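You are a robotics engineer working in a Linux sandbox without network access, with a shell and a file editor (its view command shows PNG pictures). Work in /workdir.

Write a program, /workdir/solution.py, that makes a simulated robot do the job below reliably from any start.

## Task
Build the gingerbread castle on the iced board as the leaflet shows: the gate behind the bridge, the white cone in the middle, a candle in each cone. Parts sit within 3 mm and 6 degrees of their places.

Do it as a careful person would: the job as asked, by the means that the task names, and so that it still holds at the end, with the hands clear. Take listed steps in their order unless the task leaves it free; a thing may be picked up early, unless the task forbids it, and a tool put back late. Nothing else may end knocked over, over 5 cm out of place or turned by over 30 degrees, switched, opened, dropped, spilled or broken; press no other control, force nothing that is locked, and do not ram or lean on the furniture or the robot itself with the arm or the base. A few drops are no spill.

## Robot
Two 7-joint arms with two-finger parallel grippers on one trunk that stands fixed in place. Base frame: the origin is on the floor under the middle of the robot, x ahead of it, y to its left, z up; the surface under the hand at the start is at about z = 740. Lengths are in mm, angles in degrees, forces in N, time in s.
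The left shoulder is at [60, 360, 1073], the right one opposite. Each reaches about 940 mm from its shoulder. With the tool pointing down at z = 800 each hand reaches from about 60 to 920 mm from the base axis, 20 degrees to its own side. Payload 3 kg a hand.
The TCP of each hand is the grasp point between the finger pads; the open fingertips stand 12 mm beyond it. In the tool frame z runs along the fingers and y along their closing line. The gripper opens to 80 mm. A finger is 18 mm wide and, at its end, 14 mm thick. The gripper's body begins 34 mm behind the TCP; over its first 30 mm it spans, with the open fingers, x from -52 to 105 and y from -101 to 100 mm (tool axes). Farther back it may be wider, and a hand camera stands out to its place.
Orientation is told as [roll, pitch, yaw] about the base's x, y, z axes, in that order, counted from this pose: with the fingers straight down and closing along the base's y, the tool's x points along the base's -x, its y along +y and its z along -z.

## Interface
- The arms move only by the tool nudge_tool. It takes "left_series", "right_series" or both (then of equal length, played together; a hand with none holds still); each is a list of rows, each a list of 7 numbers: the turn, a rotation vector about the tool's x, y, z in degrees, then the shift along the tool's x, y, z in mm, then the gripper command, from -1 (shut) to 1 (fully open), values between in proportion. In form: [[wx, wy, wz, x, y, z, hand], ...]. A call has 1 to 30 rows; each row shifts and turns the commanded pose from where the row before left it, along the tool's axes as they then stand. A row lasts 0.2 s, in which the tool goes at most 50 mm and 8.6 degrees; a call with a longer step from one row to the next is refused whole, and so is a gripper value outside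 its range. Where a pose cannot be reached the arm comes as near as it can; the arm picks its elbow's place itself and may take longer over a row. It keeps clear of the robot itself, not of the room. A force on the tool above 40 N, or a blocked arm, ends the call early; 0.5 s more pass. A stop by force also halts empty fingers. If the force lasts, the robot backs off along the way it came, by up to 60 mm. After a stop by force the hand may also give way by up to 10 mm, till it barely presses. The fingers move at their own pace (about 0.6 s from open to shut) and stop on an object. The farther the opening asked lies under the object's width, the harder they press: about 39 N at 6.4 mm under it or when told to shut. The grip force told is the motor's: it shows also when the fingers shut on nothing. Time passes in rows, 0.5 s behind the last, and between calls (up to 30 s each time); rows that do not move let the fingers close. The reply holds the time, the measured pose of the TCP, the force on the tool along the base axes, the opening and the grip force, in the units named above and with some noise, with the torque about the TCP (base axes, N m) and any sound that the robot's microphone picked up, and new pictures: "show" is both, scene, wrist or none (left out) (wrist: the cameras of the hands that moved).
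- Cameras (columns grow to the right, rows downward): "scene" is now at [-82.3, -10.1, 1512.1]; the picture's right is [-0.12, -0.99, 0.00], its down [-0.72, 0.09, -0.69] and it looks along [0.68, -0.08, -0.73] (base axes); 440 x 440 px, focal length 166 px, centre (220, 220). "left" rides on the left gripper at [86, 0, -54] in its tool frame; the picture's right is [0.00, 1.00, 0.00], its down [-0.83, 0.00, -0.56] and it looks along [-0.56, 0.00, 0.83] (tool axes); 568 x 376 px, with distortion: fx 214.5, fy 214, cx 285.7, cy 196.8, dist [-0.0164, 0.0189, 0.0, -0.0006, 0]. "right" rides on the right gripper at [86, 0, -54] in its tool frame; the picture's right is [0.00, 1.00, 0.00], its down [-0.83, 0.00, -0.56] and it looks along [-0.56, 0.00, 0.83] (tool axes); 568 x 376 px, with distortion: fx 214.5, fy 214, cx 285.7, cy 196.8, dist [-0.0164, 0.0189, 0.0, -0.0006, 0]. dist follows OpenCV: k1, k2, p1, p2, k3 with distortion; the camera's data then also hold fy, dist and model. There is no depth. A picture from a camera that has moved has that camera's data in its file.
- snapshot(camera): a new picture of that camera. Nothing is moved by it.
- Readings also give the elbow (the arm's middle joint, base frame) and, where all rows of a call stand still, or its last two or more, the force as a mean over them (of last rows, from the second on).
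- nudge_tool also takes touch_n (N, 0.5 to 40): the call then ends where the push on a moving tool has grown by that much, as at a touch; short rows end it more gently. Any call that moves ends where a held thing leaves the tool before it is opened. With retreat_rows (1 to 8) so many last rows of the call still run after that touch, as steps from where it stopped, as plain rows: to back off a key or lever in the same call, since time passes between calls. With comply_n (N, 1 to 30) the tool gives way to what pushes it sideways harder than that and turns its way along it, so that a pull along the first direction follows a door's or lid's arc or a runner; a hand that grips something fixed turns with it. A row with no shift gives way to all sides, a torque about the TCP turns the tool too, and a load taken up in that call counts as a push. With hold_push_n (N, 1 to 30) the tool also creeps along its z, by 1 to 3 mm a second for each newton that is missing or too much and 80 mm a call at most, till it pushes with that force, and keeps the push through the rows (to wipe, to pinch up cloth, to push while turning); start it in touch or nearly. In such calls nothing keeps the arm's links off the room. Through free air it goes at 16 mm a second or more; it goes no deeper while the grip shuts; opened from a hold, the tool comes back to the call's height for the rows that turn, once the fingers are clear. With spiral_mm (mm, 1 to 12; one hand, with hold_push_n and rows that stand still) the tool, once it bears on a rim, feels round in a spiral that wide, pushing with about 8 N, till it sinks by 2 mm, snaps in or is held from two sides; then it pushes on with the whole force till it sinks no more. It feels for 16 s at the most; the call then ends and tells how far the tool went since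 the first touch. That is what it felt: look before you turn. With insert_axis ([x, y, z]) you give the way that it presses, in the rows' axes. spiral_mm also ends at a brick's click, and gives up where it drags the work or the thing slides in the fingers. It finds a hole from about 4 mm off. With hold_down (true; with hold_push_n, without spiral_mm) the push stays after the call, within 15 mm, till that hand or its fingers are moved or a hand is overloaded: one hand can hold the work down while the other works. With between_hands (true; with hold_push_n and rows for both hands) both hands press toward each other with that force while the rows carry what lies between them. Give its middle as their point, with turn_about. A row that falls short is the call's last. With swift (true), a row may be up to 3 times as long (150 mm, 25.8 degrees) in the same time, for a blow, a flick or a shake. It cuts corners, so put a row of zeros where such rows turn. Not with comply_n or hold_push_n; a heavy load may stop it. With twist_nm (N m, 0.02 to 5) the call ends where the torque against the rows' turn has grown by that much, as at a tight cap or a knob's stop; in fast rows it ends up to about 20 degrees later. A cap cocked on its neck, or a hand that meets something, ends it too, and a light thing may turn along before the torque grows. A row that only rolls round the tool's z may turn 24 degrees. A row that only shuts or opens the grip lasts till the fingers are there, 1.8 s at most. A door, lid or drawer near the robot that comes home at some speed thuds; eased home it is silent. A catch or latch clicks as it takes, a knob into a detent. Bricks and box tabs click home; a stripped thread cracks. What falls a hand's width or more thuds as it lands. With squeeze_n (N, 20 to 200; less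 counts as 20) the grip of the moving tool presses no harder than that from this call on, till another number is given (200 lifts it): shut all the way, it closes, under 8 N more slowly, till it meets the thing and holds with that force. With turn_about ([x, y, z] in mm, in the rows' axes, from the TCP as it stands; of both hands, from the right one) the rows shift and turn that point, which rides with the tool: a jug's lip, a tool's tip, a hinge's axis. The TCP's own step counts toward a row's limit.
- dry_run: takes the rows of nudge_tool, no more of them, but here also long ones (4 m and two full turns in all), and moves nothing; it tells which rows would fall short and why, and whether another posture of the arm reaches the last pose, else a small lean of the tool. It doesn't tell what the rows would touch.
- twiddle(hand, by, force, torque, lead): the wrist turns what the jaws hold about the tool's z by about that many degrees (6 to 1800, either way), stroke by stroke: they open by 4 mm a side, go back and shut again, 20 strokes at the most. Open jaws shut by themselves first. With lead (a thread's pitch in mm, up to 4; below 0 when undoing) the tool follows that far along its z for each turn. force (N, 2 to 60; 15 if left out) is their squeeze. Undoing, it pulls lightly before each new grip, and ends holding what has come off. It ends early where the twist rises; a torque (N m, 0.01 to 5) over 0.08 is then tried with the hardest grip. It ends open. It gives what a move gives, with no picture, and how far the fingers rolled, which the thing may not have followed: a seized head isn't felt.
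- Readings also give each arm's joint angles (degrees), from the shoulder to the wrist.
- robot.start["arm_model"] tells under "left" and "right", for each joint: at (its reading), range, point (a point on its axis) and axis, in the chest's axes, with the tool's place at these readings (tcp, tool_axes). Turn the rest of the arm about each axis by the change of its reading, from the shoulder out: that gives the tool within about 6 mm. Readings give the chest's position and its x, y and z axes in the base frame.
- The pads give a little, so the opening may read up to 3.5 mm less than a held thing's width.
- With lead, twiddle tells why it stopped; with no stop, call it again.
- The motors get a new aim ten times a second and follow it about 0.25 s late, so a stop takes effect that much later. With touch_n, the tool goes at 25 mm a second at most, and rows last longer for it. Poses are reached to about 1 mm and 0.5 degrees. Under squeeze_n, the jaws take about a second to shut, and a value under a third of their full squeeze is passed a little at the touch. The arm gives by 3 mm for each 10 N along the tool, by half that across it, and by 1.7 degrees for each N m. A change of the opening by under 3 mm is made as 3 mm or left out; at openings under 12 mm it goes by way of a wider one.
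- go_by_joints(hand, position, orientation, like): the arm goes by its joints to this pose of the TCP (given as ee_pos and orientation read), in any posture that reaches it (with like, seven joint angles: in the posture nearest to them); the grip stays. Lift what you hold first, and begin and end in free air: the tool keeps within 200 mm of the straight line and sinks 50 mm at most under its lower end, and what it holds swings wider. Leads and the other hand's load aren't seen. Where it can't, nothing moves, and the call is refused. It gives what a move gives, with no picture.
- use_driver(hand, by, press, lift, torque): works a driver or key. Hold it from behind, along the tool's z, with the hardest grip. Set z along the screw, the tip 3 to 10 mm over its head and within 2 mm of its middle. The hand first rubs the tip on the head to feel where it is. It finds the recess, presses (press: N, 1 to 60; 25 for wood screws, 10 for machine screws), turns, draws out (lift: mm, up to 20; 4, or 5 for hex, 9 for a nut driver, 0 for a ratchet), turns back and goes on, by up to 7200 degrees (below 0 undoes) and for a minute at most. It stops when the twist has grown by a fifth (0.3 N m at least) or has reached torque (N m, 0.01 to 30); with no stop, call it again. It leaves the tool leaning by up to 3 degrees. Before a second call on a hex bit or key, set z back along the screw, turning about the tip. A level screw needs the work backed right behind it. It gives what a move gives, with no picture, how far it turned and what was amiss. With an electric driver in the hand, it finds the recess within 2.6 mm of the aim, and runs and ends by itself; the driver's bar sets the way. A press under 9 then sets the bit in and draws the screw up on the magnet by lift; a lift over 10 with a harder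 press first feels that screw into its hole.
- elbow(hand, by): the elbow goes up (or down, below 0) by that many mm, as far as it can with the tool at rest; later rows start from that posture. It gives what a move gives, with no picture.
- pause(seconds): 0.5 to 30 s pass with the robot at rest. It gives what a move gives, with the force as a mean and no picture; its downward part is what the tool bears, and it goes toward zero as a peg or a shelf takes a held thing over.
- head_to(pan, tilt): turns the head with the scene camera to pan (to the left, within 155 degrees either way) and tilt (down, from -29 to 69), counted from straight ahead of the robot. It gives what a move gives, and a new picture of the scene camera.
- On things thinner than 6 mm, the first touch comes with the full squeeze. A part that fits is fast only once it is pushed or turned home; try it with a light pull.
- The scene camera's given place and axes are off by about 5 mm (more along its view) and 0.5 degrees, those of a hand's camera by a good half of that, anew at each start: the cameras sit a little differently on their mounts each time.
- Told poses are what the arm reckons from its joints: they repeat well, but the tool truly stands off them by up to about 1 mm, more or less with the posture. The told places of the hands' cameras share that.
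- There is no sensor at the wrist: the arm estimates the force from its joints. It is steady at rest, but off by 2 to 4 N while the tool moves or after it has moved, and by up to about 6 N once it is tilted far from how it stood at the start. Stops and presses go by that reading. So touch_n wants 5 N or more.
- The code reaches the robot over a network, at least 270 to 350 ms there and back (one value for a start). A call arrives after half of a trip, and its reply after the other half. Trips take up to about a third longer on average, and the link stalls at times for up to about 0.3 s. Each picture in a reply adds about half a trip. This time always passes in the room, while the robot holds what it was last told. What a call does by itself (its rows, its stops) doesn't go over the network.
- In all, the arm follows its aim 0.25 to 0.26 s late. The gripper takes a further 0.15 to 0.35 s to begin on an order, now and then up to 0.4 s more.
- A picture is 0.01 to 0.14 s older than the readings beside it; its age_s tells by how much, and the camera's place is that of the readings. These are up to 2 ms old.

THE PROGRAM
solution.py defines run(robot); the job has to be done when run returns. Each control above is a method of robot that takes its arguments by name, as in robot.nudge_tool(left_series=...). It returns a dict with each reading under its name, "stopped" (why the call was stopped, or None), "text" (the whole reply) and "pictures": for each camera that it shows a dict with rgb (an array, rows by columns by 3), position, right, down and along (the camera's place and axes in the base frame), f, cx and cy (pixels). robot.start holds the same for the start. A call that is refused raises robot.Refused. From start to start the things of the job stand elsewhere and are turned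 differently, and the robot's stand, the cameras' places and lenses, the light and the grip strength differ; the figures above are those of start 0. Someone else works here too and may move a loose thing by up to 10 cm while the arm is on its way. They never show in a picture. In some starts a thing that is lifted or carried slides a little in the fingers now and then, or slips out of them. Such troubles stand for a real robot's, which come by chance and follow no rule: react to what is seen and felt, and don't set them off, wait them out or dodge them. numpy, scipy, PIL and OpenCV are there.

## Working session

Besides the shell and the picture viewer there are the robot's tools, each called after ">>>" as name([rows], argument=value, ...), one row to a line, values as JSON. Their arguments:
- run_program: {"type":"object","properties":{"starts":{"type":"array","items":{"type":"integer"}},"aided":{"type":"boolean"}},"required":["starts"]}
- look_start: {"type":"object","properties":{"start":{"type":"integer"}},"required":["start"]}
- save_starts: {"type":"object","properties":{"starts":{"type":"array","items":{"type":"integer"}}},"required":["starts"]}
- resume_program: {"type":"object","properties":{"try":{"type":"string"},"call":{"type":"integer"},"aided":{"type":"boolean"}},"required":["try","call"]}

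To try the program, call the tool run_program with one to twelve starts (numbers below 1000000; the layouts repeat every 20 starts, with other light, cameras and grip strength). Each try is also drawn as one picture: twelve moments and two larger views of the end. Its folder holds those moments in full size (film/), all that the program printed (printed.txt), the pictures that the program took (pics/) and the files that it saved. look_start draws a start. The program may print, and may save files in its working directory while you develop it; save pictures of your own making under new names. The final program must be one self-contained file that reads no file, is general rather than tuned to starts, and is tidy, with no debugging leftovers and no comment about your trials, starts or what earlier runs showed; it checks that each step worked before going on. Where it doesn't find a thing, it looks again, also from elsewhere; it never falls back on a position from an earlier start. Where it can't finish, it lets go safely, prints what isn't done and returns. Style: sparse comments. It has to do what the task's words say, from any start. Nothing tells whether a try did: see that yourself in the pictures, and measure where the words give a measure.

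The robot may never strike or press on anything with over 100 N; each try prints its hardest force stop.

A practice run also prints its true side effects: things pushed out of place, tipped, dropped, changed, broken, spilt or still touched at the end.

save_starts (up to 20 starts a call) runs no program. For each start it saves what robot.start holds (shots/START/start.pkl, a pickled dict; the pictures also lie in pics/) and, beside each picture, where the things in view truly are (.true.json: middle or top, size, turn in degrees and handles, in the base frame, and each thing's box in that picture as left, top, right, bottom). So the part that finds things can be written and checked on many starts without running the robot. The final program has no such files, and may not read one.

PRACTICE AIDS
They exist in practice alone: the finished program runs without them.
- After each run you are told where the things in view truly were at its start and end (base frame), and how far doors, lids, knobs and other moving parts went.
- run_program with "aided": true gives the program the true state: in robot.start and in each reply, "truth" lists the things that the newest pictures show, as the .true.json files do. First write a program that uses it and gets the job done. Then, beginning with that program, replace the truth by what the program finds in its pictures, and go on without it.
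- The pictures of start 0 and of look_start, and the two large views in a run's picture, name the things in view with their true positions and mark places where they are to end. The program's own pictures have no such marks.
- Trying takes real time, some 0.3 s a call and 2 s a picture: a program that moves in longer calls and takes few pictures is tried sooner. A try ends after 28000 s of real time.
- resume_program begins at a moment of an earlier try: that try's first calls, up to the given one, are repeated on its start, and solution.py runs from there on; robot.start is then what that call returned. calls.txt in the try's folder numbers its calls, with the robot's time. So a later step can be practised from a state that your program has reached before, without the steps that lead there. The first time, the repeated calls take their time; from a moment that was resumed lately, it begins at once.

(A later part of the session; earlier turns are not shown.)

View /workdir/dev/a.png

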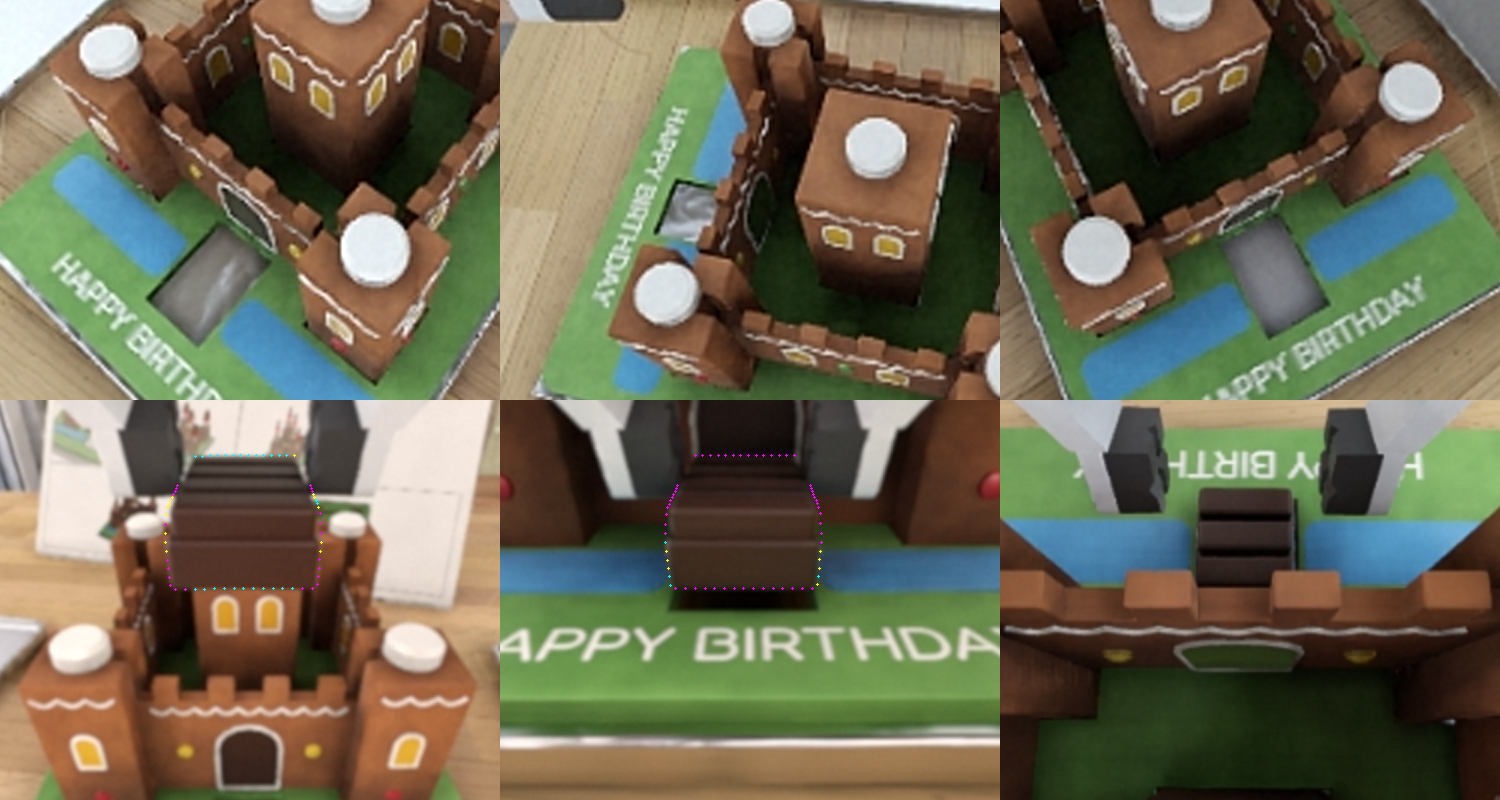

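```bash
cd /workdir && wc -l src/*.py && cat src/10_base.py src/20_shapes.py
```

```text
  102 src/10_base.py
  190 src/20_shapes.py
  126 src/30_view.py
  106 src/40_fit.py
  222 src/45_find.py
  129 src/50_arm.py
  148 src/60_plan.py
  318 src/65_scene.py
  280 src/70_build.py
 1621 total
"""Builds the gingerbread castle, guided by the hand cameras. Lengths in mm, angles in degrees."""
import collections
import contextlib
import dataclasses
import functools
import itertools

import cv2
import numpy as np
from scipy import ndimage
from scipy.spatial.transform import Rotation

TABLE = 740.0
TRAY = TABLE + 4
ICING = TABLE + 18
CRUISE = TABLE + 250
UP = np.array([0.0, 0.0, 1.0])
TOOL_DOWN = np.diag([-1.0, 1.0, -1.0, 1.0])
LENS = np.array([86.0, 0.0, -54.0])
LENS_AXIS = np.array([-0.56, 0.0, 0.83])
SIDE = {"left": 1, "right": -1}


class Trouble(Exception):
    """A step did not work; it may be tried again after a new look."""


# ---------------------------------------------------------------- frames

def frame(at=(0, 0, 0), yaw=0.0, pitch=0.0, roll=0.0):
    T = np.eye(4)
    T[:3, :3] = Rotation.from_euler("xyz", [roll, pitch, yaw], degrees=True).as_matrix()
    T[:3, 3] = at
    return T


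def twist(v):
    """The frame of a shift v[:3] and a rotation vector v[3:]."""
    T = np.eye(4)
    T[:3, :3] = cv2.Rodrigues(np.radians(np.asarray(v[3:], float)))[0]
    T[:3, 3] = v[:3]
    return T


def untwist(T):
    return np.r_[T[:3, 3], Rotation.from_matrix(T[:3, :3]).as_rotvec(degrees=True)]


def inverse(T):
    out = np.eye(4)
    out[:3, :3] = T[:3, :3].T
    out[:3, 3] = -T[:3, :3].T @ T[:3, 3]
    return out


def apply(T, points):
    return np.asarray(points, float) @ T[:3, :3].T + T[:3, 3]


def shifted(T, by):
    out = T.copy()
    out[:3, 3] += by
    return out


def at_height(T, z):
    return shifted(T, UP * (z - T[2, 3]))


def unit(v):
    return v / (np.linalg.norm(v, axis=-1, keepdims=True) + 1e-12)


def wrap(angle):
    return (angle + 180) % 360 - 180


def heading(v):
    return np.degrees(np.arctan2(v[1], v[0]))


def angle_between(a, b):
    return np.degrees(np.arccos(np.clip(np.dot(unit(a), unit(b)), -1, 1)))


def tilt(T):
    return angle_between(T[:3, 2], UP)


def upright(T, z):
    return frame((*T[:2, 3], z), heading(T[:3, 0]))


def tool_pose(at, yaw=0.0, pitch=0.0):
    return frame(at, yaw, pitch) @ TOOL_DOWN


def camera_pose(target, distance, yaw, pitch):
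    """The tool pose from which the hand camera looks at target."""
    T = tool_pose(target, yaw, pitch)
    return shifted(T, -T[:3, :3] @ (LENS + LENS_AXIS * distance))


# ---------------------------------------------------------------- shapes

def oblong(w, d, cut=0.0):
    x, y = w / 2, d / 2
    corner = [(x, y - cut), (x - cut, y)] if cut else [(x, y)]
    half = corner + [(-a, b) for a, b in corner[::-1]]
    return np.array(half + [(-a, -b) for a, b in half])


def circle(r, n=28):
    a = np.arange(n) * 2 * np.pi / n
    return r * np.c_[np.cos(a), np.sin(a)]


def along(a, b, step):
    n = max(1, int(round(np.linalg.norm(b - a) / step)))
    return a + ((np.arange(n) + 0.5) / n)[:, None] * (b - a)


class Solid:
    """A convex body through a stack of (height, outline) rings."""

    def __init__(self, colour, rings, at=(0, 0, 0), step=3.0):
        self.colour = colour
        V = np.array([np.c_[o, np.full(len(o), z)] for z, o in rings]) + at
        side = unit(np.cross(np.roll(V, -1, 1)[:-1] - V[:-1], V[1:] - V[:-1]))
        cap = np.broadcast_to(UP, V[:1].shape)
        faces = np.concatenate([-cap, side, cap])
        self.corners = V.reshape(-1, 3)
        self.normals = np.unique(faces.reshape(-1, 3).round(5), axis=0)
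        self.offsets = (self.corners @ self.normals.T).max(0)
        self.middle = self.corners.mean(0)
        self.radius = np.linalg.norm(self.corners - self.middle, axis=1).max()
        edges = []
        for k, i in np.ndindex(V.shape[:2]):
            ends = [(V[k, (i + 1) % V.shape[1]], faces[k, i])]
            if k + 1 < len(V):
                ends.append((V[k + 1, i], side[k, i - 1]))
            for end, other in ends:
                if np.linalg.norm(end - V[k, i]) > 1.4:
                    edges += [(p, unit(end - V[k, i]), faces[k + 1, i], other)
                              for p in along(V[k, i], end, step)]
        self.edges = np.array(edges)
        self.girth = -2 * self.distance(self.middle)
        box = np.random.default_rng(0).uniform(self.corners.min(0), self.corners.max(0), (400, 3))
        self.inner = box[self.distance(box) < -self.girth / 6][:100]

    def distance(self, points):
        return (points @ self.normals.T - self.offsets).max(-1)

    def hides(self, eye, points, grow):
        ray = points - eye
        length = np.linalg.norm(ray, axis=1)
        to = self.middle - eye
        hidden = to @ to - (ray @ to / length) ** 2 < (self.radius + 2) ** 2
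        if not hidden.any():
            return hidden
        rate = ray[hidden] @ self.normals.T
        t = (self.offsets + grow - self.normals @ eye) / np.where(abs(rate) < 1e-9, 1e-9, rate)
        enter = np.where(rate < 0, t, 0).max(1)
        leave = np.where(rate >= 0, t, 9).min(1)
        hidden[hidden] = (enter < leave) & (enter < 1 - 3 / length[hidden])
        return hidden


def block(colour, w, d, z0, z1, at=(0, 0, 0), step=3.0):
    return Solid(colour, [(z0, oblong(w, d)), (z1, oblong(w, d))], at, step)


def turned(colour, profile, n=28, step=2.0):
    return Solid(colour, [(z, circle(r, n)) for z, r in profile], step=step)


class Shape:
    """Solids with their foot at the origin, and outlines painted on upward faces."""

    def __init__(self, solids, painted=()):
        self.solids = solids
        self.edges = np.vstack([s.edges for s in solids] + [e for _, e in painted])
        self.corners = np.vstack([s.corners for s in solids] or [self.edges[:, 0]])
        self.probes = np.vstack([self.edges[:, 0]] + [s.middle for s in solids])
        self.height = self.corners[:, 2].max()
        self.middle = (self.corners.min(0) + self.corners.max(0)) / 2
        self.radius = np.linalg.norm(self.corners - self.middle, axis=1).max()
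        self.colours = np.array([s.colour for s in solids for _ in s.edges] + [c for c, e in painted for _ in e])
        self.painted = np.arange(len(self.edges)) >= sum(len(s.edges) for s in solids)

    def distance(self, pose, points):
        local = apply(inverse(pose), points)
        return np.min([s.distance(local) for s in self.solids], axis=0)

    def hides(self, pose, eye, points, grow):
        back = inverse(pose)
        eye, points = apply(back, eye), apply(back, points)
        hidden = np.zeros(len(points), bool)
        if (unit(points - eye) @ (self.middle - eye) > 0).any():
            for solid in self.solids:
                hidden |= solid.hides(eye, points, grow)
        return hidden


def rim(w, d, at, radius, side):
    """The border of a patch with round corners, for the icing inside it (side 1) or round it (side -1)."""
    arcs = np.radians(np.arange(0, 360, 90)[:, None] + np.linspace(0, 90, 4))
    centres = oblong(w - 2 * radius, d - 2 * radius)
    points = (centres[:, None] + radius * np.stack([np.cos(arcs), np.sin(arcs)], -1)).reshape(-1, 2)
    points = np.c_[points, np.zeros(len(points))] + at
    edges = [(p, unit(b - a), UP, side * np.cross(unit(b - a), UP))
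             for a, b in zip(points, np.roll(points, -1, 0)) if np.linalg.norm(b - a) > 2
             for p in along(a, b, 3 if side < 0 else 8)]
    return "icing", np.array(edges)


def pad_shape(opening):
    """The borders of the dark finger pads in the tool frame."""
    edges = []
    for s in (1, -1):
        for a, b, face, out in (((9, 9.5, -3), (9, 9.5, 8), (1, 0, 0), (0, 1, 0)),
                                ((9, 1, 9.7), (9, 8, 9.7), (1, 0, 0), (0, 0, 1))):
            a, b = (np.array([a, b]) + (0, opening / 2, 0)) * (1, s, 1)
            edges += [(p, unit(b - a), face, np.multiply(out, (1, s, 1))) for p in along(a, b, 0.7)]
    return Shape([], [("pad", np.array(edges))])


def tower_shape(w, h):
    body = Solid("crust", [(z, oblong(w - less, w - less, 1)) for z, less in ((0, 1.2), (0.9, 0), (h - 1.3, 0), (h, 2.6))])
    return Shape([body, turned("white", [(h, 10.5), (h + 6, 10.5), (h + 8, 8.4)])])


def panel_shape(colour, half, foot, top, centres):
    """A panel with arches of that colour painted on both faces."""
    solids = [block("crust", 99, 5.8, 0, 57.8, step=2)]
    solids += [block("crust", 9.8, 5.8, 57.8, 65.8, (x, 0, 0), 2) for x in (-33, -11, 11, 33)]
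    arch = np.vstack([[(half, foot)], circle(half, 12)[:7] + (0, top - half), [(-half, foot)]])
    edges = []
    for x, side in itertools.product(centres, (1, -1)):
        points = np.insert(arch + (x, 0), 1, 2.9 * side, axis=1)
        edges += [(p, unit(b - a), (0, side, 0), np.cross((0, -1, 0), unit(a - b)))
                  for a, b in zip(points, points[1:]) for p in along(a, b, 1.5)]
    return Shape(solids, [(colour, np.array(edges))])


def cone_shape(band):
    return Shape([turned("wafer", [(12.7, 15.3), (49.2, 6.9)]), turned(band, [(0, 16.1), (12.7, 16.1)])])


@functools.lru_cache(None)
def hand_shape(opening, whole=True):
    """The hand in the tool frame: the whole of it, or the part that its camera sees."""
    solids = [block("", 38, 202, -100, -36, step=7)]
    if whole:
        solids += [block("", 64, 64, -200, -95, step=9), block("", 26, 42, -83, -43, (-40, 0, 0), 5),
                   Solid("", [(-85, oblong(4, 28) + (93, 0)), (-66, oblong(38, 28) + (93, 0)),
                              (-48, oblong(4, 28) + (92, 0))], step=5),
                   Solid("", [(-100, oblong(4, 14) + (30, 0)), (-89, oblong(30, 14) + (38, 0)),
                              (-70, oblong(4, 14) + (82, 0))], step=6)]
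    for s in (1, -1):
        def section(w, inner, outer):
            return oblong(w, outer - inner) + (0, s * (opening + inner + outer) / 2)
        solids += [Solid("", [(-9, section(18, 0, 14)), (9.5, section(18, 0, 12))]),
                   Solid("", [(-24, section(20, 14, 26)), (-8, section(18, 7, 14))]),
                   Solid("", [(-36, section(21, 11, 27)), (-23, section(20, 13, 26))])]
    return Shape(solids)


# The castle's frame lies on the icing over the middle pocket; the bridge is on its -y side.
SPAN = 62.0
POCKET_DEPTH = 6.0
BRIDGE_AT = np.array([0.0, -91.0, 0.0])
CORNERS = [np.array([x * SPAN, y * SPAN, 0]) for x, y in ((-1, -1), (1, -1), (1, 1), (-1, 1))]
POCKETS = [(37.7, 37.7, c) for c in CORNERS] + [(49.7, 49.7, np.zeros(3)), (32, 46, BRIDGE_AT)]
MOATS = [(75.6, 21, np.array([x, -95.3, 0])) for x in (-54.4, 54.4)]
BOARD_MIDDLE = np.array([0.0, -21.9, 0.0])
BOARD = Shape([block("", 199.6, 235.4, -POCKET_DEPTH, 0, BOARD_MIDDLE, 6)],
              [rim(199.6, 235.4, BOARD_MIDDLE, 8, 1)]
              + [rim(*p, 1, -1) for p in POCKETS] + [rim(*m, 6, -1) for m in MOATS])
TRAY_SIZE = np.array([322.0, 270.0])
RIMS = Shape([block("", 6, 270, 0, 13, (x, 0, 0), 8) for x in (-158, 158)]
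             + [block("", 322, 6, 0, 13, (0, y, 0), 8) for y in (-132, 132)])
SHAPES = {
    "keep": tower_shape(48, 105),
    "tower": tower_shape(35.9, 85),
    "wall": panel_shape("window", 6.5, 20, 42.5, (-20, 20)),
    "gate": panel_shape("dark", 12.6, 8, 41, (0,)),
    "pink cone": cone_shape("pink"),
    "white cone": cone_shape("white"),
    "bridge": Shape([Solid("dark", [(0, oblong(29.8, 44)), (11, oblong(29.8, 44)), (16.1, oblong(28.2, 41.5))], step=2)]),
    "candle": Shape([turned("blue", [(0, 2.95), (53.2, 2.95), (56, 2)], 12, 1.5)]),
}
```

```bash
cd /workdir && cat src/30_view.py src/40_fit.py
```

```text
# ---------------------------------------------------------------- pictures

GREEN = np.array([-0.29, -0.51])
NEUTRAL = (np.zeros(2), 135.0)


def chroma(rgb):
    level = np.log(rgb + 10)
    return level[..., 0] - level[..., 1], level[..., 2] - level[..., 1]


def ramp(x, none, full):
    return np.clip((x - none) / (full - none), 0, 1)


def colours(rgb, balance):
    """How far each pixel has each of the colours, from 0 to 1."""
    cast, level = balance
    red, blue = chroma(rgb)
    red, blue, light = red - cast[0], blue - cast[1], rgb.mean(-1) / level
    tint = np.hypot(red, blue)
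    green = ramp(red, -0.06, -0.18) * ramp(blue, -0.1, -0.3)
    return {
        "green": green,
        "icing": green * ramp(light, 0.35, 0.6),
        "blue": ramp(blue - red, 0.15, 0.4) * ramp(red, 0.05, -0.1),
        "crust": ramp(red, 0.25, 0.36) * ramp(blue, -0.1, -0.22) * ramp(light, 1.35, 1.1),
        "wafer": ramp(blue, -0.12, -0.42) * ramp(red, -0.05, 0.08) * ramp(red, 0.42, 0.32),
        "pink": ramp(red + blue, 0.25, 0.45) * ramp(blue, -0.05, 0.05),
        "cocoa": ramp(light, 0.75, 0.55) * ramp(red, 0.06, 0.15) * ramp(blue, -0.22, -0.13) * ramp(blue, 0.14, 0.06),
        "dark": ramp(light, 0.8, 0.5) * ramp(red, -0.12, 0.04),
        "white": ramp(tint, 0.2, 0.1) * ramp(light, 0.7, 1.0),
        "window": ramp(blue, -0.55, -0.7) * ramp(red, 0.0, 0.1),
        "pad": ramp(light, 0.95, 0.6) * ramp(tint, 0.3, 0.2),
    }


def lookup(image, pixels):
    """Interpolated values of an image at pixels; zero outside it."""
    flat = pixels.reshape(-1, 2).astype(np.float32)
    rows = np.zeros((-(-max(len(flat), 1) // 512) * 512, 2), np.float32)
    rows[:len(flat)] = flat
    values = cv2.remap(image, rows.reshape(-1, 512, 2), None, cv2.INTER_LINEAR)
    return values.reshape(len(rows), -1)[:len(flat)].reshape(pixels.shape[:-1] + image.shape[2:])


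class View:
    """A picture, the pose of its camera and the hand that shows in it."""

    def __init__(self, picture, pose, balance=NEUTRAL, tool=None, opening=None):
        self.rgb = np.asarray(picture["rgb"], np.float32)
        self.light = (self.rgb / 255) ** 2.2
        self.size = np.array(self.rgb.shape[1::-1])
        self.focal = np.array([picture["f"], picture.get("fy", picture["f"])])
        self.centre = np.array([picture["cx"], picture["cy"]]) - 0.5
        self.dist = np.asarray(picture.get("dist", np.zeros(5)), float)
        self.pose, self.tool, self.opening = pose, tool, opening
        self.hand = [] if tool is None else [(hand_shape(round(opening), False), tool)]
        self.set_balance(balance)

    def set_balance(self, balance):
        self.balance = balance
        self.maps = {k: np.float32(m) for k, m in colours(cv2.GaussianBlur(self.rgb, (0, 0), 0.6), balance).items()}

    def filled(self, colour):
        """How far each pixel looks like the inside of a body with that outline colour."""
        own = np.maximum(self.maps["cocoa" if colour == "dark" else colour], self.maps["window"] * (colour == "crust"))
        return ramp(own, 0.55, 0.8) if colour == "wafer" else ramp(own, 0.15, 0.5)

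    @property
    def eye(self):
        return self.pose[:3, 3]

    def project(self, points):
        """Pixels of world points; those out of the lens's field land far outside the picture."""
        P = (points - self.eye) @ self.pose[:3, :3]
        depth = np.maximum(P[..., 2], 1e-3)
        x, y = np.clip(P[..., 0] / depth, -2, 2), np.clip(P[..., 1] / depth, -2, 2)
        k1, k2, p1, p2, k3 = self.dist
        r = x * x + y * y
        gain = 1 + r * (k1 + r * (k2 + r * k3))
        u = x * gain + 2 * p1 * x * y + p2 * (r + 2 * x * x)
        v = y * gain + 2 * p2 * x * y + p1 * (r + 2 * y * y)
        return np.stack([u, v], -1) * self.focal + self.centre

    def on_level(self, pixels, z):
        """Where the rays of these pixels meet the height z."""
        flat = (np.asarray(pixels, float) - self.centre) / self.focal
        flat = cv2.undistortPoints(flat[:, None], np.eye(3), self.dist)[:, 0]
        ray = np.c_[flat, np.ones(len(flat))] @ self.pose[:3, :3].T
        return self.eye + ray * ((z - self.eye[2]) / np.minimum(ray[:, 2], -1e-3))[:, None]

    def inside(self, pixels, margin=0):
        return ((pixels >= margin) & (pixels <= self.size - 1 - margin)).all(-1)

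    def blind(self, others):
        """The pixels that the hand and these shapes cover."""
        mask = np.zeros(self.rgb.shape[:2], np.uint8)
        for shape, pose in [*self.hand, *others]:
            for solid in shape.solids:
                points = apply(pose, solid.edges[:, 0])
                points = points[(points - self.eye) @ self.pose[:3, 2] > 5]
                if len(points):
                    cv2.fillConvexPoly(mask, cv2.convexHull(np.int32(self.project(points).round())), 1)
        return cv2.dilate(mask, np.ones((3, 3), np.uint8))

    def warmth(self, others):
        """Two maps: how far each pixel that is not covered has the table's warm colour, and which those are."""
        open_ = 1 - self.blind(others)
        red, blue = np.moveaxis(self.rgb[..., ::2] * np.exp(-self.balance[0]), -1, 0)
        return np.float32(np.dstack([ramp(red - blue, 15, 50) * open_, open_]))

    def sees(self, points, others=(), margin=2):
        seen = self.inside(self.project(points), margin)
        for shape, pose in others:
            seen[seen] = ~shape.hides(pose, self.eye, points[seen], 1.0)
        return seen


def told_pose(picture):
    pose = np.eye(4)
    pose[:3, :3] = Rotation.from_matrix(np.c_[picture["right"], picture["down"], picture["along"]]).as_matrix()
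    pose[:3, 3] = picture["position"]
    return pose


# ---------------------------------------------------------------- fitting shapes to pictures

def outline(view, shape, pose, others):
    """The points of the shape's outline that show in the view, their outward normals and colours."""
    eye = apply(inverse(pose), view.eye)
    at, tangent, first, second = shape.edges.transpose(1, 0, 2)
    facing = [(unit(eye - at) * n).sum(1) for n in (first, second)]
    index = np.flatnonzero(np.where(shape.painted, facing[0] > 0.25, facing[0] * facing[1] < 0) & (shape.colours != ""))
    out = unit(np.cross(tangent[index], at[index] - eye))
    away = np.where(shape.painted[index, None], second[index], first[index] + second[index])
    out *= np.sign((out * away).sum(1))[:, None]
    points, colour = apply(pose, at[index]), shape.colours[index]
    pixel = np.linalg.norm(points - view.eye, axis=1, keepdims=True) / view.focal[0]
    beside = points + 1.5 * pixel * (out @ pose[:3, :3].T)
    keep = view.sees(points, others, 4) & view.sees(beside, others, 4)
    keep &= ~shape.hides(pose, view.eye, points, -0.3)
    for other, place in [(shape, pose), *others]:
        back = inverse(place)
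        for solid in other.solids:
            same = keep & (colour == solid.colour)
            if same.any():
                far = apply(back, 4 * beside[same] - 3 * view.eye)
                keep[same] = ~solid.hides(apply(back, view.eye), far, 0)
    points, index = points[keep], index[keep]
    pixels = view.project(points)
    step = view.project(points + tangent[index] @ pose[:3, :3].T * 0.1) - pixels
    normals = unit(step[:, ::-1] * (1, -1))
    normals *= np.sign((normals * (view.project(beside[keep]) - pixels)).sum(1))[:, None]
    return points, normals, colour[keep], np.clip(np.linalg.norm(step, axis=1) * 15, 0.05, 1)


def find_edges(view, pixels, normals, colour, reach):
    """Signed distances in pixels to where each point's colour ends, and how clear that edge is."""
    n = int(reach * 2)
    steps = np.arange(-n - 4, n + 5) / 2
    track = pixels[:, None] + normals[:, None] * steps[:, None]
    light, own = lookup(view.light, track), np.zeros(track.shape[:2])
    for c in set(colour):
        own[colour == c] = lookup(view.maps[c], track[colour == c])
    slope = sum(np.linalg.norm(d, axis=2) for d in (light[:, 4:] - light[:, :-4], light[:, 3:-1] - light[:, 1:-3]))
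    before, here, after = slope[:, 1:-3], slope[:, 2:-2], slope[:, 3:-1]
    ends = np.clip(np.maximum(own[:, :-8], own[:, 1:-7]) - np.minimum(own[:, 8:], own[:, 7:-1]), 0, 1)
    contrast = here / np.sqrt(light[:, 4:-4].mean(2) + 0.005)
    clear = ends * ramp(contrast, 0.08, 0.55) * (here >= before) * (here > after)
    clear *= view.inside(track[:, :-8], 1) & view.inside(track[:, 8:], 1)
    rows, best = np.arange(len(pixels)), (clear * (1 - 0.6 * (steps[4:-4] / (reach + 1)) ** 2)).argmax(1)
    a, b, c = before[rows, best], here[rows, best], after[rows, best]
    return steps[4:-4][best] + np.clip((c - a) / (4 * (2 * b - a - c) + 1e-6), -0.3, 0.3), clear[rows, best]


def motion_rates(points, gradient, about):
    """How an edge moves in the picture with each part of a twist in the frame about."""
    local = gradient @ about[:3, :3]
    return np.c_[local, np.radians(np.cross(apply(inverse(about), points), local))]


def measure(view, shape, pose, others, reach):
    """For the outline's points: pixels per mm of shift, gap to the edge, its weight, the outline's share."""
    points, normals, colour, share = outline(view, shape, pose, others)
    pixels = view.project(points)
    gap, clear = find_edges(view, pixels, normals, colour, reach)
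    gradient = np.stack([((view.project(points + e) - pixels) * normals).sum(1) * 10 for e in np.eye(3) / 10], 1)
    return points, gradient, gap, clear * share, share


class Fit:
    """The motion that lays the outlines of bodies, pairs of shape and pose, on the edges in the views.

    sigma tells how far they may be off, along and round the axes of about (or of the first body).
    With lens_sigma, a twist common to the views' cameras is found too, also from the finger pads.
    """

    def __init__(self, views, bodies, sigma, others, reaches, about=None, lens_sigma=None):
        about = bodies[0][1] if about is None else about
        prior = np.diag(1 / np.square([*sigma, *(lens_sigma or [1e-3] * 6)]))
        cameras, x, moved = [v.pose for v in views], np.zeros(12), bodies
        for reach in reaches:
            rows = []
            for view in views:
                for k, body in enumerate(moved):
                    around = [*view.hand, *others, *moved[:k], *moved[k + 1:]]
                    points, gradient, *rest = measure(view, *body, around, reach)
                    rows.append((np.c_[motion_rates(points, gradient, about @ twist(x[:6])),
                                       -motion_rates(points, gradient, view.pose)], *rest))
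                if lens_sigma and reach < reaches[0]:
                    points, gradient, *rest = measure(view, pad_shape(view.opening), view.tool, [], 1.5 * reach)
                    rows.append((np.c_[np.zeros((len(points), 6)), -motion_rates(points, gradient, view.pose)], *rest))
            rates, gaps, weights, shares = map(np.concatenate, zip(*rows))
            step = np.zeros(12)
            for scale in np.geomspace(reach, max(0.4, reach / 6), 6):
                w = weights / (1 + ((gaps - rates @ step) / scale) ** 2) ** 2
                grip = rates.T @ (rates * w[:, None]) + prior
                step = np.linalg.solve(grip, rates.T @ (w * gaps) - prior @ x)
            x += step
            moved = [(shape, about @ twist(x[:6]) @ inverse(about) @ pose) for shape, pose in bodies]
            if lens_sigma:
                for view, camera in zip(views, cameras):
                    view.pose = camera @ twist(x[6:])
        near = np.exp(-(gaps - rates @ step) ** 2 / 1.5) * np.minimum(shares, 2.5 * weights)
        self.pose, self.shift, self.lens = moved[0][1], x[:6], twist(x[6:])
        self.doubt = np.sqrt(np.diag(np.linalg.inv(grip)))[:6]
        self.extent, self.support = shares.sum(), near.sum()
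        self.share = self.support / (self.extent + 3)
        self.plain = self.share > 0.36 and self.support > 25
```

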